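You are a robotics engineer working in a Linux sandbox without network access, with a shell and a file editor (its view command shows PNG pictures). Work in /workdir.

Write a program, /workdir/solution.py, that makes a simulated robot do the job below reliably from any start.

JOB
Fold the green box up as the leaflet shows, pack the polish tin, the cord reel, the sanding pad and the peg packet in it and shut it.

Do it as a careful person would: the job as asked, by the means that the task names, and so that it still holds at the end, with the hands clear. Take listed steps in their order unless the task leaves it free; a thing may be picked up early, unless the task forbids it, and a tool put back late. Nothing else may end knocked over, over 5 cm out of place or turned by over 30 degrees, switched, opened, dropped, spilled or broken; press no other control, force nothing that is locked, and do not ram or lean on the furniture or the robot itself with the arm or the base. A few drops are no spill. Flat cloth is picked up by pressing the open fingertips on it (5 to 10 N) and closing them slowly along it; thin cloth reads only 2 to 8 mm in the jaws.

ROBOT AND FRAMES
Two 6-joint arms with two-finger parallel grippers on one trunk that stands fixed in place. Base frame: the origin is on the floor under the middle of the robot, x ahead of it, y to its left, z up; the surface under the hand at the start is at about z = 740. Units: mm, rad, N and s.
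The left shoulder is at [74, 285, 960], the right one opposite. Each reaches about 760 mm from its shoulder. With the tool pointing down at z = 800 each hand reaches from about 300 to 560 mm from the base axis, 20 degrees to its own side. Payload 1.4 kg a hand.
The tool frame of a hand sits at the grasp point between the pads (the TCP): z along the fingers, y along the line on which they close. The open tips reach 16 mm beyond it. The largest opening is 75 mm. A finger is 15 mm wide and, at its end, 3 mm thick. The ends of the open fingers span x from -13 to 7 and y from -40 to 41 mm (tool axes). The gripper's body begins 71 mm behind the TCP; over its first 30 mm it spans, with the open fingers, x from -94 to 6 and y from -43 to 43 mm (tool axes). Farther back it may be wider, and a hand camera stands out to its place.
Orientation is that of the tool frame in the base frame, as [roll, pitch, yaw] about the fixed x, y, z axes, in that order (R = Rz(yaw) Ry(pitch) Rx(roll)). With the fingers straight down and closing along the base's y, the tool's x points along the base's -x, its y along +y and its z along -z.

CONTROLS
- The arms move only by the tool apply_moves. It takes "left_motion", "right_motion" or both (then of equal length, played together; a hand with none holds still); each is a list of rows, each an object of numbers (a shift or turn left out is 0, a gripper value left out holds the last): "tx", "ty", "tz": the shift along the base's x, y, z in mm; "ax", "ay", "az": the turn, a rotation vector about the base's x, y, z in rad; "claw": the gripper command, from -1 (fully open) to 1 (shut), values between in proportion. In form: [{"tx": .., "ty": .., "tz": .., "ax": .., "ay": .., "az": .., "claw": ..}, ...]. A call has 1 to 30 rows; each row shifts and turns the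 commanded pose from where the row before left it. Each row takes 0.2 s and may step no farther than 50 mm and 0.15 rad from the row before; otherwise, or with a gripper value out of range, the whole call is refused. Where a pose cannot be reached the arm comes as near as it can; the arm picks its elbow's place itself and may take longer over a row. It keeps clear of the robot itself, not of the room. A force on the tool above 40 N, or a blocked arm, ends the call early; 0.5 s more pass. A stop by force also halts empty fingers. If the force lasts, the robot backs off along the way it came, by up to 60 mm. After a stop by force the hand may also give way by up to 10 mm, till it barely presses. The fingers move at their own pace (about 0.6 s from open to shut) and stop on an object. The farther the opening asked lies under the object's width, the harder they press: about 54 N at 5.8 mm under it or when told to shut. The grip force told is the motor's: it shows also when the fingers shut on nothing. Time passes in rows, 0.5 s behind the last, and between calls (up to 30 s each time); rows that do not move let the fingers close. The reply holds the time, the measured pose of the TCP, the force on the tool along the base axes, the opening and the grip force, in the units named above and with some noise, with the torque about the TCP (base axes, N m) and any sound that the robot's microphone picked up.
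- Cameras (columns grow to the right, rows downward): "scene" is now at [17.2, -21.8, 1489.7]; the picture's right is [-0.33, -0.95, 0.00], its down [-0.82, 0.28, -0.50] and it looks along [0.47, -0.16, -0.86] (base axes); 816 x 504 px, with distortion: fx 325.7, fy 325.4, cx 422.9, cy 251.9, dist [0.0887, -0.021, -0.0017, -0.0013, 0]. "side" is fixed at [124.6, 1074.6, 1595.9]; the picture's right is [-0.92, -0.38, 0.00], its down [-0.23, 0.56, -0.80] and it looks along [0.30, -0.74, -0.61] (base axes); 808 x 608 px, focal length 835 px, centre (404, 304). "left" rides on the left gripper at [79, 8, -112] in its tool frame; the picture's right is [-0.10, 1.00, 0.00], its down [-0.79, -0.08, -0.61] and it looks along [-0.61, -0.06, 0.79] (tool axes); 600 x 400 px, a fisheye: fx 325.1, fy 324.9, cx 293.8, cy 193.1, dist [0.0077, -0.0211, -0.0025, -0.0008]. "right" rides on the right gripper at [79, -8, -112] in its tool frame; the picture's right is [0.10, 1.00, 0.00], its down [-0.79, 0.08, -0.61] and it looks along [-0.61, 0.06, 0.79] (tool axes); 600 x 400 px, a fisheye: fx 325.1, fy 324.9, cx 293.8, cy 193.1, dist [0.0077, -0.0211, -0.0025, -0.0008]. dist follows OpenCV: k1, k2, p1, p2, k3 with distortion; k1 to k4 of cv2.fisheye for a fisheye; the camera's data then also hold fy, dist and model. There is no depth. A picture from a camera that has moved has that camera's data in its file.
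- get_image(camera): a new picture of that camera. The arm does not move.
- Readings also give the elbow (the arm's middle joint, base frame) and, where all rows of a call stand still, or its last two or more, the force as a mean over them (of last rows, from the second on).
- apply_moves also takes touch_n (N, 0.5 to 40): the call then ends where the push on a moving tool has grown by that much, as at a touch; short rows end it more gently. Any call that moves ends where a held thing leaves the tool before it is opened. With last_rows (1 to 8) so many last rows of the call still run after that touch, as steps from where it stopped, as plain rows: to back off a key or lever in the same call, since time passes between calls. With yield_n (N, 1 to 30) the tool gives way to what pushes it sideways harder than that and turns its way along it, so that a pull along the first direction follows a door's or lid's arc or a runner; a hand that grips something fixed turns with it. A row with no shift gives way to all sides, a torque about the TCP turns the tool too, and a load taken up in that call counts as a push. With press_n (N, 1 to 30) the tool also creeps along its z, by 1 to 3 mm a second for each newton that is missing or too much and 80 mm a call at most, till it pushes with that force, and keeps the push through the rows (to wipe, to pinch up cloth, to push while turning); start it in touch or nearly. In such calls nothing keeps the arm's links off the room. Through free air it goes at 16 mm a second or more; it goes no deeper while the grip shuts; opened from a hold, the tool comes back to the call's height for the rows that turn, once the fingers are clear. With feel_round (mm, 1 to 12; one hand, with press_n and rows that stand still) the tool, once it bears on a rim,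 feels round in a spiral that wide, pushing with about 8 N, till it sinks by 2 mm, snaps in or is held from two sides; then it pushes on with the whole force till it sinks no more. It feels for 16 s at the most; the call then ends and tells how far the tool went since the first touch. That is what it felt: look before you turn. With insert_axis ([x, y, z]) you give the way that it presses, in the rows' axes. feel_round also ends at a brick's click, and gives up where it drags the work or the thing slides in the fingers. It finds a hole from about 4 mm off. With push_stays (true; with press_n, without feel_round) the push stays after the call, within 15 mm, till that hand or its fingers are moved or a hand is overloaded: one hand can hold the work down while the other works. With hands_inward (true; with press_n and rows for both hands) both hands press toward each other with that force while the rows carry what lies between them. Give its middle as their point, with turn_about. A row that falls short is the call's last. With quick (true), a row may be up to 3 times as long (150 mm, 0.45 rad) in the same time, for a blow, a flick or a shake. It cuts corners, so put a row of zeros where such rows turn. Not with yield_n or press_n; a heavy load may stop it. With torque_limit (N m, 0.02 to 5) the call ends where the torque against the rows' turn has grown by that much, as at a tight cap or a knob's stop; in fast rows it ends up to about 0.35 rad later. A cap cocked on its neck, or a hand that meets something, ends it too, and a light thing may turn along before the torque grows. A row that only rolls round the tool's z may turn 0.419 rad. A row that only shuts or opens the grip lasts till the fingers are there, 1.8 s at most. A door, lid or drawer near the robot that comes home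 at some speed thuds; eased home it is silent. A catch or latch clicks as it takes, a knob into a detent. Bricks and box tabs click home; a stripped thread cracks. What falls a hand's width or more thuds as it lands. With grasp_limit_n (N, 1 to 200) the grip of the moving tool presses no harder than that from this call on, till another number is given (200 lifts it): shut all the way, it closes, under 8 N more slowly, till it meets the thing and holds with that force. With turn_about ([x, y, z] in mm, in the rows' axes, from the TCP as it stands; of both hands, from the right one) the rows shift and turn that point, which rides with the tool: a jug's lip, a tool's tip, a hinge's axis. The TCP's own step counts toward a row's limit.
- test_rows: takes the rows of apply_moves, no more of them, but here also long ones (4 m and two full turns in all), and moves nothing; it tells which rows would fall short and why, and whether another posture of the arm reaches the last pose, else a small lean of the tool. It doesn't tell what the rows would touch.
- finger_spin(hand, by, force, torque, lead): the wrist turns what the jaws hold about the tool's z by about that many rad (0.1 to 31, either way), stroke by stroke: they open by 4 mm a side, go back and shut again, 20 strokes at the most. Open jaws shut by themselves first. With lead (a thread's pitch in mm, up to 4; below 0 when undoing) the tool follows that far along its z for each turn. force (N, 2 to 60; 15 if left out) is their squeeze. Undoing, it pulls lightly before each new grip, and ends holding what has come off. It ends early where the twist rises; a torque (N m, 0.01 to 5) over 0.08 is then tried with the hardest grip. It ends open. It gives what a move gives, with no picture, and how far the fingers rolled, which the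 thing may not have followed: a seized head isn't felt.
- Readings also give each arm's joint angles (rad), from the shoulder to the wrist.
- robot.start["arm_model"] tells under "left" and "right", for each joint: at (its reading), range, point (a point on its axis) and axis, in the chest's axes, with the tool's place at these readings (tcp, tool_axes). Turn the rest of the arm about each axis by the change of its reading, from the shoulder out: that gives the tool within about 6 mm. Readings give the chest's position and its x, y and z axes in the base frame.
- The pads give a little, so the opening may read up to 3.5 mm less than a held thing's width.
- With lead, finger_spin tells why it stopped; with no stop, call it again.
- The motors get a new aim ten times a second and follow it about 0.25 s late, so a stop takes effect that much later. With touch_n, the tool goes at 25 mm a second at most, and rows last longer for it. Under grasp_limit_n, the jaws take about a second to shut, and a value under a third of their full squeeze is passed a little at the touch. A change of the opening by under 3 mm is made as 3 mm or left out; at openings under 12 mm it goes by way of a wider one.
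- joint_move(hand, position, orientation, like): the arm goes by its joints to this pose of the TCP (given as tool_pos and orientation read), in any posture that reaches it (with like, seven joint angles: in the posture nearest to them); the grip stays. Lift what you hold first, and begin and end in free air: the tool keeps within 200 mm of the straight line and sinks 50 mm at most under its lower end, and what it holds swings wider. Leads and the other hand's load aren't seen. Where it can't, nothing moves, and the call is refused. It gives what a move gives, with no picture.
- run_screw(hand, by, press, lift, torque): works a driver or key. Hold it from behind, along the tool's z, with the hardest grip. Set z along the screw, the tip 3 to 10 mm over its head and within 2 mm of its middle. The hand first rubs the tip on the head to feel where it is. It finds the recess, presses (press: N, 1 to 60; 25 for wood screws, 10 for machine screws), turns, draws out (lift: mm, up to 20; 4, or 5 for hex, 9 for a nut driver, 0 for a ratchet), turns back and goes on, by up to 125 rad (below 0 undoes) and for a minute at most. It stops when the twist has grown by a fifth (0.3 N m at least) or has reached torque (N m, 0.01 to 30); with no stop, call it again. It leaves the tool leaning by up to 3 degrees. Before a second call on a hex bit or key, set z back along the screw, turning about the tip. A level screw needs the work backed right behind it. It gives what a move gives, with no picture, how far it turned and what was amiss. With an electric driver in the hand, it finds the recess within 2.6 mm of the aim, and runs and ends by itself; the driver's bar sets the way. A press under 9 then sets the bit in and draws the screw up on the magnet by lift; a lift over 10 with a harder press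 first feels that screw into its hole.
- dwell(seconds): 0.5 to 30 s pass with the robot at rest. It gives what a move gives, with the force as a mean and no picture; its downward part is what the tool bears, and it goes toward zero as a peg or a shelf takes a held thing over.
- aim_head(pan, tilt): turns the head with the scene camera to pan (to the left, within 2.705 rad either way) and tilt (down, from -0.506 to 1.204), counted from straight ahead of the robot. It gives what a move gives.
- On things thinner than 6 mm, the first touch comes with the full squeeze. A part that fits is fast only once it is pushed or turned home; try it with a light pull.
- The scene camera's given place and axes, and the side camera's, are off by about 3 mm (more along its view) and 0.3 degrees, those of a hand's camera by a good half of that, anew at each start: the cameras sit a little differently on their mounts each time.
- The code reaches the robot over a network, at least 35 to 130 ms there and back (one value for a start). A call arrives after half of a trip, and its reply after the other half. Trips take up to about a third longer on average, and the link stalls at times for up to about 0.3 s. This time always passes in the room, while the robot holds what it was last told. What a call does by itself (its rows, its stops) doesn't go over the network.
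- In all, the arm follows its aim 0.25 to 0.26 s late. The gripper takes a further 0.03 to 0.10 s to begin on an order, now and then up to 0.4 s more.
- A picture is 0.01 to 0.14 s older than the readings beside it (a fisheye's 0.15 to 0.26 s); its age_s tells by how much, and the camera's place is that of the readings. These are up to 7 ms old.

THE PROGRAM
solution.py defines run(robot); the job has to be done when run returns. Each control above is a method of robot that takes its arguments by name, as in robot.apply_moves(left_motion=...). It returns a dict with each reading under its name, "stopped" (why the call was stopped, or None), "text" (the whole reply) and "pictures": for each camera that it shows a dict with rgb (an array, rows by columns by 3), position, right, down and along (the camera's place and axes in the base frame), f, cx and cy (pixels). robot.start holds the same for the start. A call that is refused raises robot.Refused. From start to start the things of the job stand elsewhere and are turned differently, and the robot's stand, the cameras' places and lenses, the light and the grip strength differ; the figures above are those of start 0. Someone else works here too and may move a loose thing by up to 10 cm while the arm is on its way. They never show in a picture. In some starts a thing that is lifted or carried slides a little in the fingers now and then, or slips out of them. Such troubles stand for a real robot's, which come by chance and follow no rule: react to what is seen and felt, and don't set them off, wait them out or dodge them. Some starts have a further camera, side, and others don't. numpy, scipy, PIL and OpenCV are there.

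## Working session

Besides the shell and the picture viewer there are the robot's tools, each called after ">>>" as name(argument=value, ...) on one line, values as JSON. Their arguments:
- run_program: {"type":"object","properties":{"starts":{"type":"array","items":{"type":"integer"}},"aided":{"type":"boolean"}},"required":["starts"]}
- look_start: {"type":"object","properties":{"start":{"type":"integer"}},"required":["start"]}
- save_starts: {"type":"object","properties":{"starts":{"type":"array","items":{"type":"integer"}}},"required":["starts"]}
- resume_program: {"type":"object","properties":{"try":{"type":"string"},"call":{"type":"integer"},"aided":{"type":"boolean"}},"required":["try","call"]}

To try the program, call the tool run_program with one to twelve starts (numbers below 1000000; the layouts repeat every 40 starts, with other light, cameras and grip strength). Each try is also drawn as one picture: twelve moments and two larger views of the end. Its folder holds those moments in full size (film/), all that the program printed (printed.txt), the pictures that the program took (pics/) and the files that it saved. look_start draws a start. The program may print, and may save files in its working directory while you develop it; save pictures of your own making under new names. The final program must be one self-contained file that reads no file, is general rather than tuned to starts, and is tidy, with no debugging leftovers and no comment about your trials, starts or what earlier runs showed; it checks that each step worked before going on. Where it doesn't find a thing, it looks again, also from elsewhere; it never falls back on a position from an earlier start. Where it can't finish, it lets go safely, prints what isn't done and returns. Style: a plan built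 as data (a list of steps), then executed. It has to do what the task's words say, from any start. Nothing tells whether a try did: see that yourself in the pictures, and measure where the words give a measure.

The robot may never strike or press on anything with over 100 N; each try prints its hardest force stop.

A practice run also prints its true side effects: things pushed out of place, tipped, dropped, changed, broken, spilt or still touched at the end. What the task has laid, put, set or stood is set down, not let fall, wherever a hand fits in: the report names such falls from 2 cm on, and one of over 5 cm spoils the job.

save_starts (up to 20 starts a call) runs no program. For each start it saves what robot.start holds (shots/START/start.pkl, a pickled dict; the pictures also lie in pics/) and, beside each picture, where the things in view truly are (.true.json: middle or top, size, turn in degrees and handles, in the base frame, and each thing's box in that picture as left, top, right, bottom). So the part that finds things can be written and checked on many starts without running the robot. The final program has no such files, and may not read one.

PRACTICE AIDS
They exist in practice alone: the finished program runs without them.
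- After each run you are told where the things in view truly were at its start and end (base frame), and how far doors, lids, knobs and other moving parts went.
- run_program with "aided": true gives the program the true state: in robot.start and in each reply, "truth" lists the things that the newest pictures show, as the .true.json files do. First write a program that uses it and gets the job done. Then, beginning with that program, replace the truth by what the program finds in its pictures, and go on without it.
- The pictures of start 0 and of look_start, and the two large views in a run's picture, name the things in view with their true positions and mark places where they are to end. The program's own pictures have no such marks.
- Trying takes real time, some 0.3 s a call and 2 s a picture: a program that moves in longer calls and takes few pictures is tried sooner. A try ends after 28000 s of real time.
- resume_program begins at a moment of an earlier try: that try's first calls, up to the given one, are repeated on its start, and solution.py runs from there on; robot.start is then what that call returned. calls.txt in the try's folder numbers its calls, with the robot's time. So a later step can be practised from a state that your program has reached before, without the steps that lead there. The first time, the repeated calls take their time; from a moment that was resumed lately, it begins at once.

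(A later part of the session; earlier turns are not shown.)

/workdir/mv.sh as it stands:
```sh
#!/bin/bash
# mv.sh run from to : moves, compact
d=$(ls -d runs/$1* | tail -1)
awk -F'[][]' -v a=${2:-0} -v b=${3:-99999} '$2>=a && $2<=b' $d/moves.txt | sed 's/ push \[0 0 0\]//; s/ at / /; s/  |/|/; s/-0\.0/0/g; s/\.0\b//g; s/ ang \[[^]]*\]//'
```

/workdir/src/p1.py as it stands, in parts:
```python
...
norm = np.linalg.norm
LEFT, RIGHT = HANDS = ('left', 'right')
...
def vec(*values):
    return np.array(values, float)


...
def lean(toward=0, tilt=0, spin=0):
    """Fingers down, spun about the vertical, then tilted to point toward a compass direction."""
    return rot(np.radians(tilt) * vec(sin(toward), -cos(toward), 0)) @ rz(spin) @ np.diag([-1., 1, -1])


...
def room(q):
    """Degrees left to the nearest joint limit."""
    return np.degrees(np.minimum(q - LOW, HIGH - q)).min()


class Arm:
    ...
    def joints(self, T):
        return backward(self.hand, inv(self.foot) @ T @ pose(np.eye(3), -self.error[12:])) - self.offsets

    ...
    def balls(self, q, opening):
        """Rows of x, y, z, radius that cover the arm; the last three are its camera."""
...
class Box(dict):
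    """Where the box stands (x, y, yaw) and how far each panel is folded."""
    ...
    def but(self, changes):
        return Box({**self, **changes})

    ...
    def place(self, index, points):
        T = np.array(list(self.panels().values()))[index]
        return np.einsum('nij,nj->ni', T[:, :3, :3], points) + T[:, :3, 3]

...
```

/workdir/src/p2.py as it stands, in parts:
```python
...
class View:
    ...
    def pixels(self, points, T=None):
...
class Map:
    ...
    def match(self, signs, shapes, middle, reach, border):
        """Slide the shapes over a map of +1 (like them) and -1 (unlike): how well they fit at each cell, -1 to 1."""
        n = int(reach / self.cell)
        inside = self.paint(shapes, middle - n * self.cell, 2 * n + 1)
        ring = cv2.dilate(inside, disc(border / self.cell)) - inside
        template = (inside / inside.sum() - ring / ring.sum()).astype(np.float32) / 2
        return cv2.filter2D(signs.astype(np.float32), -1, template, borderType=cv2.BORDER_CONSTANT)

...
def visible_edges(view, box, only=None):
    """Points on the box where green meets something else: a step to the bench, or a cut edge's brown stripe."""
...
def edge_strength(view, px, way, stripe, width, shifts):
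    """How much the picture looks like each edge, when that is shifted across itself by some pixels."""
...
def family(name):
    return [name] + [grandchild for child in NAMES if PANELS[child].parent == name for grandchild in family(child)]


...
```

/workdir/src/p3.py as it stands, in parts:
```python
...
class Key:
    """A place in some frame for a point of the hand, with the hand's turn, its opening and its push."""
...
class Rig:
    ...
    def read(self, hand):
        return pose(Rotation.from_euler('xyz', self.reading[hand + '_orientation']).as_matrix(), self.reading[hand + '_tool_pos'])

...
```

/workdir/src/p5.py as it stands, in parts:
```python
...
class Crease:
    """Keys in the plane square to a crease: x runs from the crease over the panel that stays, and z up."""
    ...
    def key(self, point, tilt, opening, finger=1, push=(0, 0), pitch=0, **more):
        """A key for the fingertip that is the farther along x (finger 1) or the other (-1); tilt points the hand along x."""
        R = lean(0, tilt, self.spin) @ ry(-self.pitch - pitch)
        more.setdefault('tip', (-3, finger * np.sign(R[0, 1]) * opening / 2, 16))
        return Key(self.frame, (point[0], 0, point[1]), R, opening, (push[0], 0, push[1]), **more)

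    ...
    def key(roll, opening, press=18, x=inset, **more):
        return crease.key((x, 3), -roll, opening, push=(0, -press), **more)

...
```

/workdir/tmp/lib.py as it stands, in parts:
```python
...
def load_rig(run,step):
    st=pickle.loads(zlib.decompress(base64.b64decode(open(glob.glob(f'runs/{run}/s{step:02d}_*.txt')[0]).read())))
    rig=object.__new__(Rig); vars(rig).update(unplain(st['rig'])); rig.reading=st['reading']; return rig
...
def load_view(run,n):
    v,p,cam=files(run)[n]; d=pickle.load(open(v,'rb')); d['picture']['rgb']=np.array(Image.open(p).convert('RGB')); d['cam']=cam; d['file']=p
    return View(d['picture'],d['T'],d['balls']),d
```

```bash
cd /workdir; f(){ ./mv.sh $1 $2 $3 | awk '$2=="L" || /-27\]|-6\]/' | sed 's/ lag.* o / o/; s/push //' | cut -c1-100; }; f 081_start1 456 477; echo; f 081_start1 504 520; echo; f 081_start24 469 489; echo;  f 081_start24 516 530; grep -E "WT|IW" runs/07[2-7]_start8/moves.txt | sed 's/ ang \[[^]]*\]//; s/ lag.* o / o/; s/push //; s/runs.//; s/_start8.moves.txt//; s/ at / /; s/\.0\b//g' | tail -24 | cut -c1-140
```

```text
[456] L 11 [-25 -72 8] miss [2.6 -0.5 5.2] [0 -3 -15] F [-1 4 15] o7.6 
[458] L 3 [-25 -72 8] miss [2.7 0.5 4] [0 -3 -15] F [0 2 14] o10.6 
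[460] R 8 [4 -82 54] miss [0.7 1.3 0.8] [0 1 -6] F [1 0 6] o0 
[461] R 16 [4 -82 51] miss [3.8 1.3 4] [0 3 -27] F [3 -1 27] o0 
[463] L 3 [-25 -72 8] miss [2.8 0.2 2.9] [0 -3 -15] F [1 3 15] o13.9 
[465] R 8 [5 -79 54] miss [0.9 1.3 2.4] [0 1 -6] F [-5 -2 5] o0 
[466] R 16 [5 -79 51] miss [4 1 6.3] [0 3 -27] F [3 0 25] o0 
[468] L 3 [-25 -72 8] miss [3.3 0 1.6] [0 -3 -15] F [1 5 15] o17.5 
[470] R 8 [5 -86 54] miss [4.2 -1.3 1.1] [0 1 -6] F [-1 0 6] o0 
[471] R 16 [5 -86 51] miss [7.8 -2 4.1] [0 3 -27] F [2 -1 27] o0 
[473] L 3 [-25 -72 8] miss [3.3 0.6 1.2] [0 -3 -15] F [0 4 14] o19.8 
[475] R 8 [6 -81 54] miss [3.5 -0.5 11.3] [0 1 -6] F [1 0 2] o0 

[504] L 12 [-25 -72 8] miss [3 -0.4 5.1] [0 -3 -15] F [0 3 15] o7.6 
[506] L 3 [-25 -72 8] miss [3.3 -0.1 4] [0 -3 -15] F [1 2 14] o11.2 
[508] R 8 [4 -81 54] miss [1.2 2.2 0.9] [0 1 -6] F [2 -1 5] o0 
[509] R 16 [4 -81 51] miss [4.2 1.6 4.8] [0 3 -27] F [2 -1 27] o0 
[512] L 10 [-25 0 100] miss [-0.9 0.4 2.7] F [1 0 -1] o7.3 
[513] L 4 [-25 0 110] miss [0.2 -0.4 4.7] F [0 0 -1] o7.3 
[514] L 16 [-25 391 130] miss [-1.2 1.5 0.6] F [-2 0 -1] o74.9 
[517] R 8 [4 -85 54] miss [1.1 -2.9 2.4] [0 1 -6] F [2 1 6] o0 
[518] R 16 [4 -85 51] miss [3.6 -5 6] [0 3 -27] F [2 0 26] o0 

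[469] L 12 [-25 -72 8] miss [3.4 -1.5 -0.3] [0 -3 -15] F [-2 7 17] o8.6 
[471] L 3 [-25 -72 8] miss [3.7 -0.6 -1.4] [0 -3 -15] F [0 3 14] o11.2 
[473] R 8 [0 -83 54] miss [0.5 0.1 -3.4] [0 1 -6] F [2 0 9] o0 
[474] R 16 [0 -83 51] miss [4.2 -0.7 1.3] [0 3 -27] F [3 -1 26] o0 
[476] L 3 [-25 -72 8] miss [4 -0.1 -2] [0 -3 -15] F [0 5 16] o12.9 
[478] R 8 [-1 -82 54] miss [2.7 -1.1 9.3] [0 1 -6] F [-4 -2 2] o0 
[480] L 3 [-25 -72 8] miss [4.3 0.3 -2.4] [0 -3 -15] F [0 4 15] o15.2 
[482] R 8 [0 -87 54] miss [1.8 -3.2 6.9] [0 1 -6] F [-5 -2 4] o0 
[483] R 16 [0 -87 51] miss [6.5 -5.7 20.8] [0 3 -27] F [3 1 20] o0 
[485] L 3 [-25 -72 8] miss [4.4 1.6 -2.4] [0 -3 -15] F [1 3 16] o15.5 
[487] R 8 [-1 -81 54] miss [4.1 1 8.9] [0 1 -6] F [-2 0 2] o0 

[516] L 12 [-25 -72 8] miss [-0.6 0.1 -0.2] [0 -3 -15] F [0 7 18] o8.6 
[518] L 3 [-25 -72 8] miss [-0.3 1.7 -0.9] [0 -3 -15] F [0 5 16] o10.9 
[520] R 8 [0 -86 54] miss [1.5 -0.5 -1.9] [0 1 -6] F [2 1 8] o0 
[521] R 16 [0 -86 51] miss [5.4 -1.1 3.9] [0 3 -27] F [2 -1 27] o0 
[524] L 10 [-25 0 100] miss [-2.1 1.1 1.5] F [-1 -2 -2] o9.6 
[525] L 4 [-25 0 110] miss [-0.3 0.5 4.2] F [0 -1 -1] o9.6 
[526] L 16 [-12 392 130] miss [-0.2 2.1 1.7] F [-2 0 1] o74.9 
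[529] R 8 [-1 -86 54] miss [0.4 -0.3 -1.8] [0 1 -6] F [0 0 8] o0 
[530] R 16 [-1 -86 51] miss [3.3 -1.4 3.2] [0 3 -27] F [3 0 26] o0 
076:[407] R 3 [6 -87 21] miss [0.5 -0.8 -4] [0 3 -4] F [0 -3 5] o28.5  | 369,16,0 IW=105 90.5 36 105
076:[409] R 3 [6 -88 18] miss [0.1 -0.7 -2.9] [0 2 -4] F [-2 -2 4] o19.2  | 369,16,0 IW=126 90 35 126.5
076:[411] R 5 [5 -87 20] miss [-0.9 -1 0.6] [0 0 -8] F [0 -1 6] o12.3  | 369,16,0 WT=45 90.6 45 127
076:[413] L 16 [-88 95 113] miss [-1.7 1.8 0.8] [0 0 0] F [1 -1 -1] o39.6  | 369,16,0 WT=58 IW=121 90.6 58.4 120.9
076:[430] R 4 [6 -80 53] miss [2.6 0.7 2] [0 1 -12] F [2 -1 11] o0  | 369,16,0 WT=63 IW=114 90.5 63 114.4
076:[432] R 4 [6 -80 52] miss [2.9 0.5 2.6] [0 2 -20] F [1 -2 21] o0  | 369,16,0 WT=69 IW=109 90.5 68.7 109.3
076:[438] L 3 [-25 -72 8] miss [4 1.2 2.1] [0 -3 -15] F [-1 3 14] o12.6  | 369,15,0 IW=114 90.2 66.4 113.5
076:[440] R 8 [4 -81 54] miss [0.5 0.6 2.3] [0 0 -3] F [0 -1 3] o0  | 369,15,0 WT=66 90.2 66 113.8
076:[446] R 4 [5 -81 52] miss [2.4 0.8 3.6] [0 2 -20] F [0 -4 20] o0  | 369,15,0 WT=80 IW=100 90.1 80 100.4
077:[389] L 10 [-87 35 100] miss [-0.7 -3.2 0.4] [0 0 0] F [-4 2 -1] o57.9  | 367,16,0 FW=35 WT=16 IW=44 ns=90 nfe=87 nbe=92 fs=91 ffe=87 fb
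077:[399] R 7 [5 -132 24] miss [2.9 1.2 1.4] [0 0 0] F [3 -1 -1] o45.9  | 369,16,0 FW=53 WT=22 IW=54 21.6 54.1
077:[401] R 8 [5 -88 30] miss [3 -2.5 -3.4] [0 5 0] F [-2 -5 0] o46.2  | 369,16,0 FW=90 WT=19 IW=48 nfe=90 ffe=90 18.8 47.6
077:[405] R 3 [10 -88 27] miss [5.5 -2.3 -1.8] [0 5 -3] F [-1 -4 4] o41.7  | 369,17,1 WT=26 IW=65 26.5 65.4
077:[407] R 3 [10 -88 26] miss [5.8 -1.5 -2.2] [0 4 -4] F [-1 -6 7] o34.5  | 369,17,1 WT=35 IW=84 35 83.8
077:[409] R 3 [11 -88 22] miss [5.3 -0.9 -2.1] [0 3 -4] F [-3 -4 5] o28.5  | 369,17,1 IW=106 36.2 106
077:[411] R 3 [10 -88 20] miss [3.3 0.6 -3.2] [0 2 -4] F [0 -1 0] o19.2 STOP | 370,16,1 IW=126 35 126.3
077:[419] R 5 [5 -88 20] miss [-0.7 -2.6 3.4] [0 0 -8] F [2 1 6] o12  | 370,17,0 WT=47 47.1 126.1
077:[421] L 16 [-87 95 113] miss [2.5 -3.1 2.6] [0 0 0] F [0 0 -1] o40.2  | 369,17,0 WT=59 IW=121 58.7 120.7
077:[428] R 12 [4 -80 70] miss [1.9 -0.6 0.7] [0 0 0] F [-4 -3 0] o0  | 369,16,0 WT=55 55.2 120.9
077:[432] R 8 [4 -80 54] miss [0.7 -1.1 2.6] [0 0 -3] F [-1 0 1] o0  | 369,16,0 WT=58 57.9 121.4
077:[436] R 16 [4 -81 51] miss [5.3 0.2 3.8] [0 3 -27] F [1 -2 26] o0  | 369,16,0 WT=77 IW=104 76.6 103.8
077:[440] L 3 [-25 -72 8] miss [0.2 0.8 1.9] [0 -3 -15] F [0 5 14] o13.5  | 369,15,0 WT=68 IW=112 68.4 111.6
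077:[446] R 16 [5 -78 51] miss [4.6 1 5.1] [0 3 -27] F [1 -3 26] o0  | 369,15,0 WT=80 IW=100 80.2 100.2
077:[464] R 16 [4 -81 51] miss [1.6 -4.4 6.9] [0 3 -27] F [1 0 26] o0  | 368,16,0 WT=94 IW=87 93.7 86.9
```

```bash
cd /workdir; g(){ ./mv.sh $1 $2 $3 | sed 's/push //; s/ miss / /' | cut -c1-90; }; sed -n '/=== 3/,$p' runs/081_start5/out.txt | cut -c1-120; g 081_start5 99 122; echo; grep -B1 STOP runs/081_start2[48]/moves.txt | grep -E '\[1[12][0-9]\]' | sed 's/.*txt.//' | cut -c1-150;  sed -n '/=== 6/,$p' runs/081_start28/out.txt | cut -c1-120; grep edge runs/081_*/out.txt | cut -c1-120
```

```text
[96] === 3 raise one side t=157 real=228
[97]   raise_flap far side 48 20
[100]   track l at 301,270,-10 err -6.2,-3.3,0.4  sh=0.77
[106]   TEXT stopped in row 3 (left hand): the force on the tool passed its limit at 40 N (the readings are from after t
[122]   track l at 297,273,-11 err -5.9,-2.5,0.7 fs=4 sh=0.78
[122]   TROUBLE the far side is not up
[128]   track  at 297,273,-11 err -6.0,-2.5,0.7  sh=0.73
[129]   raise_flap far side 48 20
[132]   track l at 297,273,-11 err -5.6,-3.4,0.5  sh=0.74
[147]   TROUBLE the flap has not come up
[147] FAILED raise one side the flap has not come up
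[101] L 1 [66 0 75] [-0.9 -1.3 0.3] F [-3 -1 1] lag 0 2 o 75 
[102] L 9 [66 0 3] [-1.2 -1 3] [0 0 -18] F [-2 1 16] lag 2 35 o 74.7 
[103] L 3 [66 0 3] [-3.1 -0.7 3.2] [0 0 -18] F [4 1 16] lag 2 37 o 62.9 
[104] L 6 [66 0 3] [0.8 -1.3 3.2] [0 0 -18] F [0 1 17] lag 7 74 o 52.1 
[105] L 8 [66 0 3] [-6.4 -1 3.3] [0 0 -18] F [3 1 18] lag 2 39 o 74.7 
[106] L 3 [66 0 3] [-7.7 0.2 -0.5] [0 0 -18] F [1 0 1] lag 2 43 o 59.5 STOP
[107] L 3 [66 0 3] [-6.8 -1.2 3.3] [0 0 -18] F [3 2 19] lag 2 40 o 59.5 
[108] L 6 [66 0 3] [-4.1 -2.1 3.5] [0 0 -18] F [0 0 17] lag 10 77 o 49 
[109] L 8 [66 0 3] [-11.1 -1.3 3.8] [0 0 -18] F [2 2 18] lag 2 42 o 74.7 
[110] L 3 [66 0 3] [-10.4 -1.4 3.5] [0 0 -18] F [3 3 19] lag 2 43 o 54.6 
[111] L 4 [66 0 3] [-20.8 -3.3 3.4] [0 0 -18] F [4 1 16] lag 5 51 o 43.7 
[112] L 4 [69 0 3] [-20.8 -1.1 2] [0 0 -18] F [4 1 17] lag 3 57 o 43.1 
[113] L 4 [69 0 3] [-16.7 -1.8 3.7] [0 0 -18] F [3 2 16] lag 5 49 o 26.7 
[114] L 4 [76 0 3] [-12.7 -0.7 1.6] [0 0 -18] F [0 1 20] lag 1 53 o 4.3 
[115] L 8 [98 1 3] [-3 -1 2.2] [0 0 -8] F [2 0 9] lag 1 24 o 0 
[116] L 6 [98 1 4] [-0.9 -1.4 1.7] [0 0 -8] F [1 0 7] lag 5 39 o 0 
[118] L 4 [98 1 4] [-2 0.1 2.7] [0 0 -5] F [-4 0 7] lag 2 14 o 0 
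[119] L 8 [98 1 75] [4.1 -2.1 5.4] F [2 1 0] lag 0 7 o 39.7 
[120] L 3 [66 0 100] [1.4 -0.6 5.3] F [2 0 -2] lag 0 6 o 75 

[121] L 6 at [-67 -40 3] miss [-3.1 -0.1 -3.6] ang [-2.1 -0.6 -0.2] push [0 0 -18] F [6 4 25] lag 6 117 o 56.4 
[122] L 9 at [-67 -40 3] miss [-3.0 2.5 -7.2] ang [-3.0 31.4 -0.7] push [0 0 -18] F [0 0 1] lag 62 98 o 61.4 STOP
[110] L 11 at [-66 -40 3] miss [3.7 -2.4 -2.0] ang [0.2 1.4 1.3] push [0 0 -18] F [-1 4 26] lag 3 79 o 74.7 
[111] L 3 at [-66 -40 3] miss [3.2 0.6 -6.1] ang [-1.2 0.1 1.3] push [0 0 -18] F [2 -1 0] lag 5 80 o 69.9 STOP
[207] === 6 raise the other side t=298 real=470
[207]   TROUBLE a side is out of reach
[212]   track  at 446,16,1 err 4.1,-2.3,0.0 ns=65(+5) sh=0.98
[212]   TROUBLE a side is out of reach
[212] FAILED raise the other side a side is out of reach
runs/081_start0/out.txt:[6]   edge (np.float64(248.0), np.float64(1.3877787807814457e-17)) at 491,34,16 err -1.9,5.6,0.4
runs/081_start1/out.txt:[6]   edge (np.float64(300.0), np.float64(1.3877787807814457e-17)) at 478,145,33 err -0.9,6.3,0.
runs/081_start24/out.txt:[6]   edge (np.float64(200.0), np.float64(1.3877787807814457e-17)) at 472,317,171 err 0.5,2.2,-
runs/081_start28/out.txt:[6]   edge (np.float64(348.0), np.float64(1.3877787807814457e-17)) at 491,173,3 err -1.0,-1.9,-
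runs/081_start5/out.txt:[6]   edge (np.float64(192.0), np.float64(1.3877787807814457e-17)) at 301,270,-10 err -2.1,-4.1,
```

```bash
cd /workdir; g(){ ./mv.sh $1 $2 $3 | sed 's/push //; s/ miss / /' | cut -c1-90; }; sed -n '/=== 15/,$p' runs/081_start24/out.txt | grep -vE "spot|raise_flap| tow" | sed 's/ real=.*//; s/ sh=.*//' | cut -c1-130; g 081_start24 836 846
```

```text
[540] === 15 raise the near wing t=990
[544]   track l at 383,-1,4 err -3.2,-2.3,0.1 nfe=90(-8) ffe=90(-10)
[582]   track l at 391,1,4 err -2.8,-1.3,0.3 nfe=90(-8) nw=64 ffe=90(-4)
[582] === 16 raise the far wing t=1056
[591]   track  at 376,13,0 err -3.4,-2.0,0.2 nfe=90(-6) ffe=90(-8)
[594]   track l at 376,13,0 err -3.2,-1.8,0.1 WT=93(+5) IW=86(+6) nfe=90(-8) ffe=90(-6)
[614]   track l at 376,12,1 err -3.2,-1.5,-0.3 nfe=90(-9) ffe=90(-6) fw=65
[614] === 17 raise the tuck t=1112
[617]   track l at 376,12,1 err -3.0,-0.2,-0.6 FW=89(-5) nfe=90(-9) nbe=93(+5)
[645]   track l at 374,10,0 err -3.6,-2.1,0.1 WT=93(+5) tuc=64 nfe=90(-8) ffe=90(-9)
[645] === 18 set the far wing upright t=1164
[649]   track l at 374,10,0 err -3.5,-1.4,0.1 FW=89(-4) WT=92(+5) nbe=92(+4)
[666]   track lr at 375,10,2 err -3.2,-1.5,-0.7 nfe=90(-6)
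[670]   track l at 375,10,2 err -3.3,-1.3,-0.7 nbe=92(+4)
[687]   track lr at 377,11,3 err -3.2,-2.0,-0.2 WT=92(+5) nfe=90(-8)
[687]   TROUBLE the far wing does not stay upright
[692]   track  at 377,11,3 err -3.2,-3.2,-0.2 nfe=90(-6) ffe=90(-7)
[696]   track l at 377,11,3 err -2.9,-1.7,-0.2 
[713]   track lr at 379,12,5 err -3.2,-2.0,-0.7 nfe=90(-7) fw=69
[717]   track l at 379,12,5 err -3.0,-1.4,-0.6 
[734]   track lr at 380,12,5 err -3.3,-1.3,0.1 WT=92(+4) nfe=90(-8) fw=102
[734] === 19 set the near wing upright t=1330
[738]   track l at 380,13,5 err -3.1,-2.2,0.2 WT=92(+4)
[755]   track lr at 380,13,5 err -3.1,-2.6,0.1 WT=92(+5) nfe=90(-7) nw=102 ffe=90(-4)
[755] === 20 pack the cord reel t=1366
[758]   track  at 380,13,5 err -2.9,-3.9,0.1 WT=92(+5) nfe=90(-5) ffe=90(-7)
[771]   track  at 381,12,5 err -3.4,-4.2,0.1 tuc=64(-5) nfe=90(-5)
[772] === 21 pack the sanding pad t=1396
[773]   track  at 381,12,5 err -3.4,-4.5,0.1 tuc=64(-5) nfe=90(-5) ffe=90(-6)
[785]   track  at 381,13,5 err -3.4,-3.7,0.2 tuc=64(-4) nfe=90(-6) ffe=90(-6)
[786] === 22 pack the peg packet t=1421
[787]   track  at 381,13,5 err -3.3,-4.2,0.2 tuc=64(-6) nfe=90(-5) ffe=90(-5)
[800]   track  at 381,14,5 err -3.3,-4.0,0.2 tuc=64(-5) nfe=90(-6) ffe=90(-6)
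[801] === 23 pack the polish tin t=1446
[802]   track  at 381,14,5 err -3.2,-4.5,0.2 WT=92(+4) tuc=64(-6) nfe=90(-5) ffe=90(-5)
[816]   track  at 381,15,5 err -3.3,-4.1,0.1 WT=92(+5) tuc=64(-4) nfe=90(-7) nbe=89 ffe=90(-6)
[817] === 24 shut the lid t=1475
[832]   track r at 381,16,6 err -3.3,-1.2,-0.5 WT=92(+6) BW=91 lid=74 nfe=90(-6) nbe=95(-11) fw=101(+5)
[848]   track lr at 378,9,5 err -2.5,-2.1,-0.7 IW=88(+5) BW=49(+40) lid=51(+40) tuc=26(+62) nfe=90(-8) nbe=91(+5) fbe=92
[848]   TROUBLE the lid is not shut
[853]   track  at 378,9,5 err -2.8,-4.2,-1.1 WT=92(+4) IW=88(+5) tuc=28(+4) nfe=90(-6) ffe=90(-6)
[857]   TROUBLE the tuck is not in the fingers
[857] FAILED shut the lid the tuck is not in the fingers
[836] R 15 [0 -83 100] [2.2 2.7 1.8] F [-5 -5 0] lag 0 4 o 20.8 
[837] R 4 [0 -83 78] [1.6 3.7 -8.9] F [3 0 7] lag 2 9 o 20.8 
[838] R 4 [1 -80 78] [3.3 6.5 -9] F [-2 -3 5] lag 1 11 o 20.8 
[839] R 12 [1 -80 51] [3.7 7.3 -25.3] [0 0 -12] F [1 -4 25] lag 4 61 o 20.8 
[841] R 8 [0 -83 120] [2.1 3.6 6.1] F [-1 0 -1] lag 0 8 o 20.8 
[842] L 5 [0 137 102] [3.1 -0.2 1.2] F [4 -1 -2] lag 0 3 o 68 
[843] L 4 [0 137 110] [2.8 -1.3 2.4] F [-1 0 0] lag 0 4 o 68 
[844] L 15 [-2 392 130] [0.1 0.7 -0.2] F [-1 0 -1] lag 0 1 o 73.9 
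[845] R 13 [-64 -245 130] [3.3 0.5 4.7] F [1 1 1] lag 0 6 o 74.9 
```

```bash
cd /workdir; g(){ ./mv.sh $1 $2 $3 | sed 's/push //; s/ miss / /; s/ lag.*//' | cut -c1-90; }; g 081_start24 650 659; echo; g 081_start24 718 727; sed -n '/=== 7/,/=== 13/p;/=== 18/,/=== 19/p' runs/081_start1/out.txt | grep -E "track lr|===" | sed 's/ real=.*//; s/ sh=.*//; s/ at .*err [^ ]*//' | cut -c1-100; sed -n '/=== 3/,/=== 13/p' runs/081_start0/out.txt | grep -E "track lr|===" | sed 's/ real=.*//; s/ sh=.*//; s/ at .*err [^ ]*//' | cut -c1-100 | tr '\n' ' '
```

```text
[650] L 14 [111 250 95] [0.8 -3.3 2.9] F [-6 1 0]
[651] L 4 [111 250 13] [-1.8 1.4 -2] F [-2 0 1]
[652] L 12 [79 250 32] [1.5 1.3 6.4] [-5 0 -1] F [7 0 0]
[653] L 4 [70 250 35] [-5.4 1.7 10] [-6 0 -4] F [7 0 1]
[654] L 5 [55 250 33] [-14.3 0.6 8.1] [-5 0 -6] F [6 1 2]
[655] L 5 [40 250 22] [-28 -0.6 0.9] [-2 0 -8] F [7 0 5]
[656] L 5 [29 250 15] [-40.3 0.1 -2.8] [-2 0 -8] F [6 0 8]
[657] L 4 [29 250 11] [-41 -0.2 -5.9] [-2 0 -8] F [6 -1 8]
[659] L 18 [102 250 95] [1.3 0.6 4.4] F [-4 0 -1]

[718] L 5 [111 250 95] [2.5 0.3 0.7] F [-4 1 0]
[719] L 5 [111 250 13] [-2.3 -0.3 -2.1] F [1 1 1]
[720] L 12 [75 250 31] [-2 0.3 6.2] [-6 0 -2] F [7 0 1]
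[721] L 4 [64 250 33] [-7.5 -1 8] [-5 0 -5] F [6 0 2]
[722] L 4 [50 250 28] [-17 -1 4.8] [-4 0 -7] F [5 0 6]
[723] L 5 [36 250 15] [-23.4 -0.9 0.6] [-1 0 -9] F [3 1 7]
[724] L 4 [30 250 11] [-28.7 -1 -0.1] [-1 0 -9] F [5 1 6]
[725] L 4 [28 250 10] [-30.3 -1.2 -0.7] [-1 0 -9] F [5 1 7]
[727] L 18 [102 250 95] [-0.1 -0.5 3.4] F [-1 1 -1]
[198] === 7 set the far side upright t=282
[219]   track lr fs=93 ffe=-40 fbe=-40
[219] === 8 set the near side upright t=324
[240]   track lr 
[271]   track lr ns=94 nfe=-42 nbe=-42
[271] === 9 fold the far back ear in t=429
[292]   track lr fs=89 fbe=91
[292] === 10 fold the near back ear in t=470
[313]   track lr ns=89 nbe=94
[313] === 11 fold the far front ear in t=511
[344]   track lr nbe=94(+4) fs=89 ffe=92
[344] === 12 fold the near front ear in t=576
[365]   track lr ns=89 nfe=85(-5) nbe=94(+6) ffe=92(-5)
[365] === 13 raise the front wall t=617
[620] === 18 set the far wing upright t=1143
[650]   track lr WT=91(+8) nfe=90(-9) ffe=90(-8) fw=68
[671]   track lr nfe=90(-9) ffe=90(-8) fw=101
[671] === 19 set the near wing upright t=1240
[83] === 3 raise one side t=131 [113] === 4 tow the blank to its place t=182 [122] === 5 calibrate t=206 [189] === 6 raise the other side t=282 [228] === 7 set the far side upright t=353 [249]   track lr fs=93 ffe=-40 fbe=-40 [249] === 8 set the near side upright t=394 [270]   track lr ns=69 [301]   track lr ns=94 nfe=-42 nbe=-42 [301] === 9 fold the far back ear in t=500 [322]   track lr fs=89 fbe=96 [322] === 10 fold the near back ear in t=542 [343]   track lr ns=90 nbe=93(+4) [343] === 11 fold the far front ear in t=582 [364]   track lr fs=90 ffe=90(-5) [364] === 12 fold the near front ear in t=624 [385]   track lr ns=90 nfe=87(-87) ffe=90(-6) [385] === 13 raise the front wall t=665 
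```

```bash
cd /workdir; cat > tmp/pr.py <<'E'
import re,glob,sys
for f in sorted(glob.glob(sys.argv[1])):
    L=[l for l in open(f) if 'push [0 0 -18]' in l]
    out=[];prev=-9
    for l in L:
        m=re.match(r'\[(\d+)\] (\w) (\d+) at \[\s*(\S+)\s+(\S+)\s+(\S+)\] miss \[(\S+) (\S+) (\S+)\] ang \[(\S+) (\S+) (\S+)\].* o (\S+)',l)
        n=int(m[1]); ax=7 if abs(int(m[4]))>10 else 8
        sg=-1 if int(m[ax-3])>0 else 1
        if n>prev+3: out.append(f'\n {n}{m[2]} {m[4]},{m[5]} a{m[11 if ax==7 else 10]}:')
        prev=n
        out.append(f"{'^' if m[3]=='6' else ''}{float(m[13]):.0f}" + (f"({sg*float(m[ax]):.0f})" if float(m[13])>72 else ''))
    print(f.split('/')[1],' '.join(out))
E
python3 tmp/pr.py 'runs/081_*/moves.txt' | cut -c1-170
```

```text
081_start0 
 89L -67,40 a1.2: 75(2) 68 ^57 74(3) 68 ^57 75(5) 65 65 63 61 56 50 16 12 11 2 
 195L 66,40 a-0.5: 75(0) 67 ^56 75(3) 66 ^55 75(6) 65 61 58 55 52 48 75(4) 65 ^55 74(10) 62 49 41 39 32 22 3 3 
 387R 0,-120 a-1.0: 74(-1) 67 ^58 75(5) 63 ^52 74(12) 58 51 50 49 48 47 46 43 40 38 31 16 3
081_start1 
 78L -66,40 a0.6: 75(2) 65 ^56 75(7) 60 ^51 75(13) 58 44 33 8 3 
 179L 66,40 a-0.5: 73(2) 68 ^56 75(5) 66 ^55 75(9) 58 47 36 21 3 
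 367R 0,-120 a-0.9: 75(2) 68 ^58 75(7) 63 ^54 75(13) 58 51 50 47 46 44 75(5) 63 ^50 75(8) 58 46 44 42 41 0 
 398R 0,-120 a-1.1: 75(2) 66 ^55 74(13) 58 ^48 75(16) 50 48 47 46 45 44 43 42 40 38 33 31 20 2 
 543L -58,230 a0.9: 72 61 ^49 72 60 ^50 72 53 49 38 22 11 2 
 577L 58,230 a-0.1: 72 64 ^55 72(6) 57 ^48 72 56 41 12 3 
 600L 0,274 a0.8: 72 63 ^54 72(6) 56 ^45 72 55 34 15 13 12 3
081_start24 
 116L -67,-40 a0.5: 75(2) 65 ^55 75(3) 65 ^56 61 74(5) 64 63 61 58 55 52 46 42 39 36 24 3 
 235L 67,40 a-0.4: 75(1) 64 ^52 75(3) 64 ^55 75(10) 55 50 43 41 36 29 9 3 
 385R 0,-120 a-1.1: 75(2) 71 ^60 75(8) 64 ^54 74(18) 54 51 51 75(2) 67 ^56 75(17) 53 52 51 51 50 48 75(4) 60 ^50 75(8) 52 51 50 50 49 48 48 46 45 43 36 36 22 3 
 546L -58,230 a1.1: 72 65 ^53 71 64 ^54 72 59 47 28 25 25 24 24 24 71 57 ^48 72(3) 61 46 27 20 19 17 16 13 12 3 
 596L 58,230 a-0.1: 73(1) 61 ^52 72 59 ^48 72 48 37 13 3 
 619L 0,274 a0.6: 71 62 ^52 72 57 ^46 72 39 23 18 18 17 17 16 16 15 14 14 14
081_start28 
 110L -66,-40 a1.4: 75(4) 70 64 ^54 74(12) 61 ^51 74(14) 52 51 44 36 19 3
081_start5 
 102L 66,0 a-0.2: 75(1) 63 ^52 75(6) 60 60 ^49 75(11) 55 44 43 27 4 
 134L 67,0 a-0.3: 75(-1) 61 ^50 75(9) 59 ^49 74(10) 52 44 44 43 41 25 0
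```

```bash
cd /workdir; g(){ ./mv.sh $1 $2 $3 | sed 's/push //; s/ miss / /; s/ lag.* o [0-9.]*//' | cut -c1-90; }; g 081_start0 255 263; echo; g 081_start0 286 294; echo; g 081_start1 225 233; cat tmp/lib.py | head -30
```

```text
[255] R 4 [-121 -28 17] [-8.1 -3.5 -6.8] F [-1 -3 7] 
[256] R 11 [-85 -28 38] [-1.6 0.3 0.6] [4 0 -1] F [-5 -1 -2] 
[257] R 4 [-75 -28 36] [6.3 0.6 -0.9] [5 0 -2] F [-7 0 2] 
[258] R 5 [-59 -28 30] [18.9 1 -5.7] [4 0 -4] F [-7 -1 8] 
[259] R 8 [-42 -28 27] [32.7 1.4 -7.7] [6 0 -8] F [-9 -1 15] 
[260] R 8 [-39 -28 23] [34.4 1.9 -10.2] [8 0 -14] F [-9 -1 22] 
[261] R 8 [-37 -28 21] [27.4 1.9 -7.7] [9 0 -20] F [-5 -2 26] 
[263] R 20 [-109 -28 95] [-5.4 14.5 24.6] F [5 4 -17] 

[286] R 4 [-121 -28 17] [-1.4 -0.2 -0.1] F [-3 -2 2] 
[287] R 11 [-85 -28 38] [-0.7 3 1] [4 0 -1] F [-3 -1 0] 
[288] R 4 [-74 -28 36] [3.6 3.6 1.4] [5 0 -2] F [-5 0 2] 
[289] R 4 [-62 -28 33] [6.2 3.6 3] [4 0 -4] F [-5 -1 4] 
[290] R 8 [-55 -28 27] [10.9 4.4 0.4] [6 0 -8] F [-7 0 9] 
[291] R 8 [-51 -28 23] [11.9 4.6 0] [8 0 -14] F [-7 0 16] 
[292] R 8 [-50 -28 21] [10.2 5.5 5.3] [11 0 -23] F [-6 0 20] 
[294] R 20 [-109 -28 95] [1.1 2.6 2.7] F [-1 -2 -2] 

[225] R 4 [-121 -28 17] [-7.8 -6 -9.1] F [1 -2 6] 
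[226] R 11 [-85 -28 38] [0.4 -1.4 1.3] [4 0 -1] F [-2 2 -2] 
[227] R 4 [-73 -28 37] [9.5 -0.3 0.9] [5 0 -2] F [-8 0 4] 
[228] R 5 [-56 -28 32] [23.8 0.4 -2.6] [4 0 -4] F [-8 0 9] 
[229] R 8 [-37 -28 27] [38.8 0.9 -6.2] [6 0 -8] F [-10 1 13] 
[230] R 8 [-34 -28 23] [40.8 1.5 -8.1] [8 0 -14] F [-9 -1 22] 
[231] R 8 [-32 -28 21] [39.9 1.5 -8.2] [9 0 -20] F [-8 0 28] 
[233] R 20 [-109 -28 95] [-3.6 12.1 25] F [1 0 -14] 
import sys,pickle,glob,os,base64,zlib,numpy as np
from PIL import Image
src=''.join(open(f'src/p{i}.py').read() for i in (1,2,3,4,5,9)); exec(src)
np.set_printoptions(precision=1, suppress=True, linewidth=220, formatter={'float': lambda x: f'{x:.1f}', 'int': str})
def unplain(o):
    if isinstance(o, tuple) and len(o) == 2 and isinstance(o[0], str) and o[0].startswith('@'):
        if o[0] == '@Box': return Box(o[1])
        x = object.__new__(globals()[o[0][1:]]); vars(x).update(unplain(o[1])); return x
    if isinstance(o, dict): return {k: unplain(v) for k, v in o.items()}
    if isinstance(o, list): return [unplain(v) for v in o]
    return o
def load_rig(run,step):
    st=pickle.loads(zlib.decompress(base64.b64decode(open(glob.glob(f'runs/{run}/s{step:02d}_*.txt')[0]).read())))
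    rig=object.__new__(Rig); vars(rig).update(unplain(st['rig'])); rig.reading=st['reading']; return rig
_c={}
def files(run):
    if run not in _c:
        import json
        idx={}
        for j in glob.glob(f'runs/{run}/pics/*.json'):
            if 'true' in j: continue
            idx.setdefault(j.split('_')[-1][:-5],[]).append(j[:-5]+'.png')
        out={}
        for cam,l in idx.items():
            l.sort(key=lambda f:int(os.path.basename(f).split('_')[0])); vs=sorted(glob.glob(f'runs/{run}/v*_{cam}.pkl'))
            for v,p in zip(vs[::-1],l[::-1]): out[int(os.path.basename(v)[1:5])]=(v,p,cam)
        _c[run]=dict(sorted(out.items()))
    return _c[run]
def load_view(run,n):
    v,p,cam=files(run)[n]; d=pickle.load(open(v,'rb')); d['picture']['rgb']=np.array(Image.open(p).convert('RGB')); d['cam']=cam; d['file']=p
```

```bash
cd /workdir; o(){ awk -F'[][]' -v a=$2 -v b=$3 '$2>=a && $2<=b' runs/$1/moves.txt | awk '{printf "%s%s:o%s ", $1,$3,$NF}'; echo; }; o 081_start0 253 265; o 081_start0 284 294; o 081_start1 223 234; o 081_start1 202 212; o 081_start24 650 659; o 081_start1 633 643;  ./mv.sh 081_start1 634 642 | sed 's/push //; s/ miss / /; s/ lag.* o [0-9.]*//' | cut -c1-90
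```

```text
[254]7:o45.4 [255]4:o18.1 [256]11:o2.4 [257]4:o2.4 [258]5:o2.5 [259]8:o2.8 [260]8:o3.0 [261]8:o7.7 [263]20:o2.5 [264]8:o20.0 [265]11:o75.0 
[285]14:o23.9 [286]4:o0.0 [287]11:o0.0 [288]4:o0.0 [289]4:o0.0 [290]8:o0.0 [291]8:o0.0 [292]8:o0.0 [294]20:o0.0 
[224]7:o46.9 [225]4:o15.8 [226]11:o2.3 [227]4:o2.3 [228]5:o2.6 [229]8:o2.6 [230]8:o3.0 [231]8:o4.6 [233]20:o2.6 [234]8:o19.5 
[203]14:o11.9 [204]5:o0.0 [205]10:o0.0 [206]4:o0.0 [207]4:o0.0 [208]10:o0.0 [209]9:o0.0 [210]9:o0.0 [212]24:o0.0 
[650]14:o0.0 [651]4:o0.0 [652]12:o0.0 [653]4:o0.0 [654]5:o0.0 [655]5:o0.0 [656]5:o0.0 [657]4:o0.0 [659]18:o0.0 
[634]14:o0.0 [635]5:o0.0 [636]11:o0.0 [637]5:o0.0 [638]4:o0.0 [639]4:o0.0 [640]5:o0.0 [641]4:o0.0 [643]19:o0.0 
[634] L 14 [111 250 95] [-0.6 1.3 1.4] F [-4 1 0] 
[635] L 5 [111 250 13] [-1.4 0.6 -2] F [-4 0 0] 
[636] L 11 [79 250 32] [-2.1 1.5 8.1] [-5 0 -1] F [8 1 -1] 
[637] L 5 [67 250 37] [-3.8 -3.5 13.7] [-6 0 -4] F [8 1 -1] 
[638] L 4 [57 250 36] [-9.2 -5 15.4] [-5 0 -6] F [9 1 2] 
[639] L 4 [45 250 29] [-20.2 -4.6 8.7] [-2 0 -8] F [4 1 4] 
[640] L 5 [34 250 23] [-30 -4.9 2.6] [-2 0 -8] F [5 2 6] 
[641] L 4 [29 250 17] [-34.6 -4.7 -0.6] [-2 0 -8] F [6 1 7] 
```

```bash
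cd /workdir; grep -h "track r" runs/081_start1/out.txt | tail -1 | cut -c1-120; cat > tmp/sc.py <<'E'
exec(open('tmp/lib.py').read())
def scores(views, box, name, angles):
    out=[]
    for angle in angles:
        trial, row = box.but({name: angle}), []
        for view in views:
            index, point, way, stripe, width = visible_edges(view, trial, family(name))
            strength = edge_strength(view, view.pixels(trial.place(index, point)), way, stripe, width, vec(-1, 0, 1))
            row.append(f"{np.sum(np.clip(strength.max(1), 0, 0.8) - 0.3):.0f}/{len(index)}")
        out.append(f"{angle}:"+','.join(row))
    print(' '.join(out))
import inspect as I
print(I.getsource(load_view) if 0 else open('tmp/lib.py').read().split('\n')[30:])
for run,ns in (('081_start0',(383,384,385)),('081_start1',(363,364,365))):
    L=[load_view(run,n) for n in ns]; V=[l[0] if isinstance(l,tuple) else l for l in L]
    D=[l[1] for l in L]
    box=Box(D[0]['box']); print({k:round(v) for k,v in box.items()}, D[0]['true']['near front ear'])
    scores(V,box,'near front ear',[-5,0,5,40,70,75,80,85,90,95])
E
python3 tmp/sc.py 2>&1 | tail -12
```

```text
[791]   track r at 410,4,6 err -2.8,7.3,0.3 FW=89(-6) WT=91(+5) BW=90 lid=68 nfe=90(-5) sh=0.79
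["    return View(d['picture'],d['T'],d['balls']),d", '']
{'x': 394, 'y': 8, 'yaw': 0, 'near side': 90, 'far side': 91, 'far front ear': 87, 'far back ear': 96, 'near front ear': 84, 'near back ear': 97} 87.3
-5:1/30,0/0,0/0 0:3/27,0/0,1/2 5:3/25,0/0,-1/3 40:-3/14,0/0,-4/16 70:-4/12,0/0,-3/15 75:-4/12,0/0,-1/11 80:-4/12,0/0,3/11 85:0/12,0/0,6/11 90:0/12,0/0,-2/11 95:-3/12,0/0,-3/11
{'x': 394, 'y': 12, 'yaw': 0, 'near side': 90, 'far side': 91, 'far front ear': 89, 'far back ear': 94, 'near front ear': 84, 'near back ear': 99} 85.3
-5:1/30,0/0,-0/1 0:3/27,0/0,1/3 5:3/25,0/0,-1/7 40:-3/13,-0/1,-4/18 70:-4/12,0/0,-2/17 75:-4/12,0/0,0/12 80:-2/12,0/0,5/12 85:1/12,0/0,6/12 90:-0/12,0/0,-2/12 95:-3/12,0/0,-3/12
```

```bash
cd /workdir; g(){ ./mv.sh $1 $2 $3 | sed 's/push //; s/ miss / /; s/ lag.* o / o/' | cut -c1-90; }; g 081_start24 826 835; echo; g 081_start1 785 799;  cat > tmp/col.py <<'E'
exec(open('tmp/lib.py').read())
rig=load_rig('081_start1',14)
L=Key(rig.box.frame, (-25, -72, 8), lean(-90, 42), 20)
a=rig.arms[LEFT].balls(rig.arms[LEFT].joints(L.pose),20)
for spin in (0,-45,-60,-75,-90,45,60,75,90):
  for tilt in (-2,10):
    f=Crease(rig.box,5,-83,90,spin); k=f.key((1.5,51),tilt,0); q=rig.arms[RIGHT].joints(k.pose); b=rig.arms[RIGHT].balls(q,0)
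    d=norm(a[:,None,:3]-b[:,:3],axis=-1)-a[:,3:]-b[:,3]
    print(spin,tilt,round(d.min()),round(d[:,-14:].min()),round(room(q)),end=' | ')
  print()
E
python3 tmp/col.py
```

```text
[826] L 4 [0 256 55] [1.9 1 -1.7] F [-2 0 2] o0 
[827] L 21 [0 81 194] [2.6 -1.4 1] F [3 2 0] o0 
[828] L 12 [0 85 104] [1.6 0 -1.6] [0 -1 0] F [0 0 1] o60.4 
[829] L 15 [0 90 32] [0.2 -2.7 3.2] [0 -1 -2] F [0 2 0] o68 
[830] R 9 [0 -129 135] [0 2.5 2.6] F [0 0 -1] o29.4 
[833] R 3 [0 -100 123] [-1.6 0.7 -3] F [0 -1 1] o29.4 
[834] R 16 [0 -74 56] [0.6 -4.2 -29.8] [0 5 -1] F [-4 -10 12] o29 
[835] R 8 [0 -74 56] [0.3 -4.1 -27.8] [0 2 -4] F [-1 -6 12] o17.2 

[785] L 5 [0 256 55] [-0.3 1.3 0.2] F [-2 -2 2] o0 
[786] L 21 [0 81 194] [0 0.9 3] F [0 1 0] o0 
[787] L 12 [0 85 104] [-0.5 2.4 -0.1] [0 -1 0] F [-2 1 2] o59.7 
[788] L 15 [0 90 32] [-0.9 1.7 2.7] [0 -1 -2] F [-1 1 1] o67.7 
[789] R 9 [0 -128 135] [1.3 1.8 4.1] F [3 -1 -1] o30.4 
[792] R 3 [0 -101 123] [1.4 1.8 -0.7] F [-3 0 0] o30.4 
[793] R 16 [0 -74 56] [-0.4 -5.8 -1.5] [0 5 -1] F [0 -2 1] o30.7 
[794] R 8 [0 -74 56] [0.7 -4.2 4.5] [0 2 -4] F [1 0 2] o14.9 
[795] R 15 [0 -83 100] [0.2 -0.7 0.1] F [3 1 0] o23.1 
[796] R 4 [0 -83 78] [-1.7 -1.5 -1.8] F [0 0 0] o23.1 
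[797] R 4 [-2 -84 78] [-0.6 -1.1 1] F [1 0 0] o23.1 
[798] R 12 [-2 -84 51] [1.2 1.4 1.9] [0 0 -12] F [2 0 12] o23.1 
0 -2 -15 -15 35 | 0 10 -3 0 46 | 
-45 -2 -6 -6 39 | -45 10 -3 10 44 | 
-60 -2 -4 -4 25 | -60 10 -3 17 29 | 
-75 -2 -15 -15 10 | -75 10 -2 8 14 | 
-90 -2 -18 -18 -6 | -90 10 -2 7 -2 | 
45 -2 -41 -25 34 | 45 10 -30 -4 45 | 
60 -2 -45 -30 34 | 60 10 -33 -5 46 | 
75 -2 -37 -21 35 | 75 10 -33 -4 47 | 
90 -2 -41 -21 36 | 90 10 -35 -4 48 | 
```

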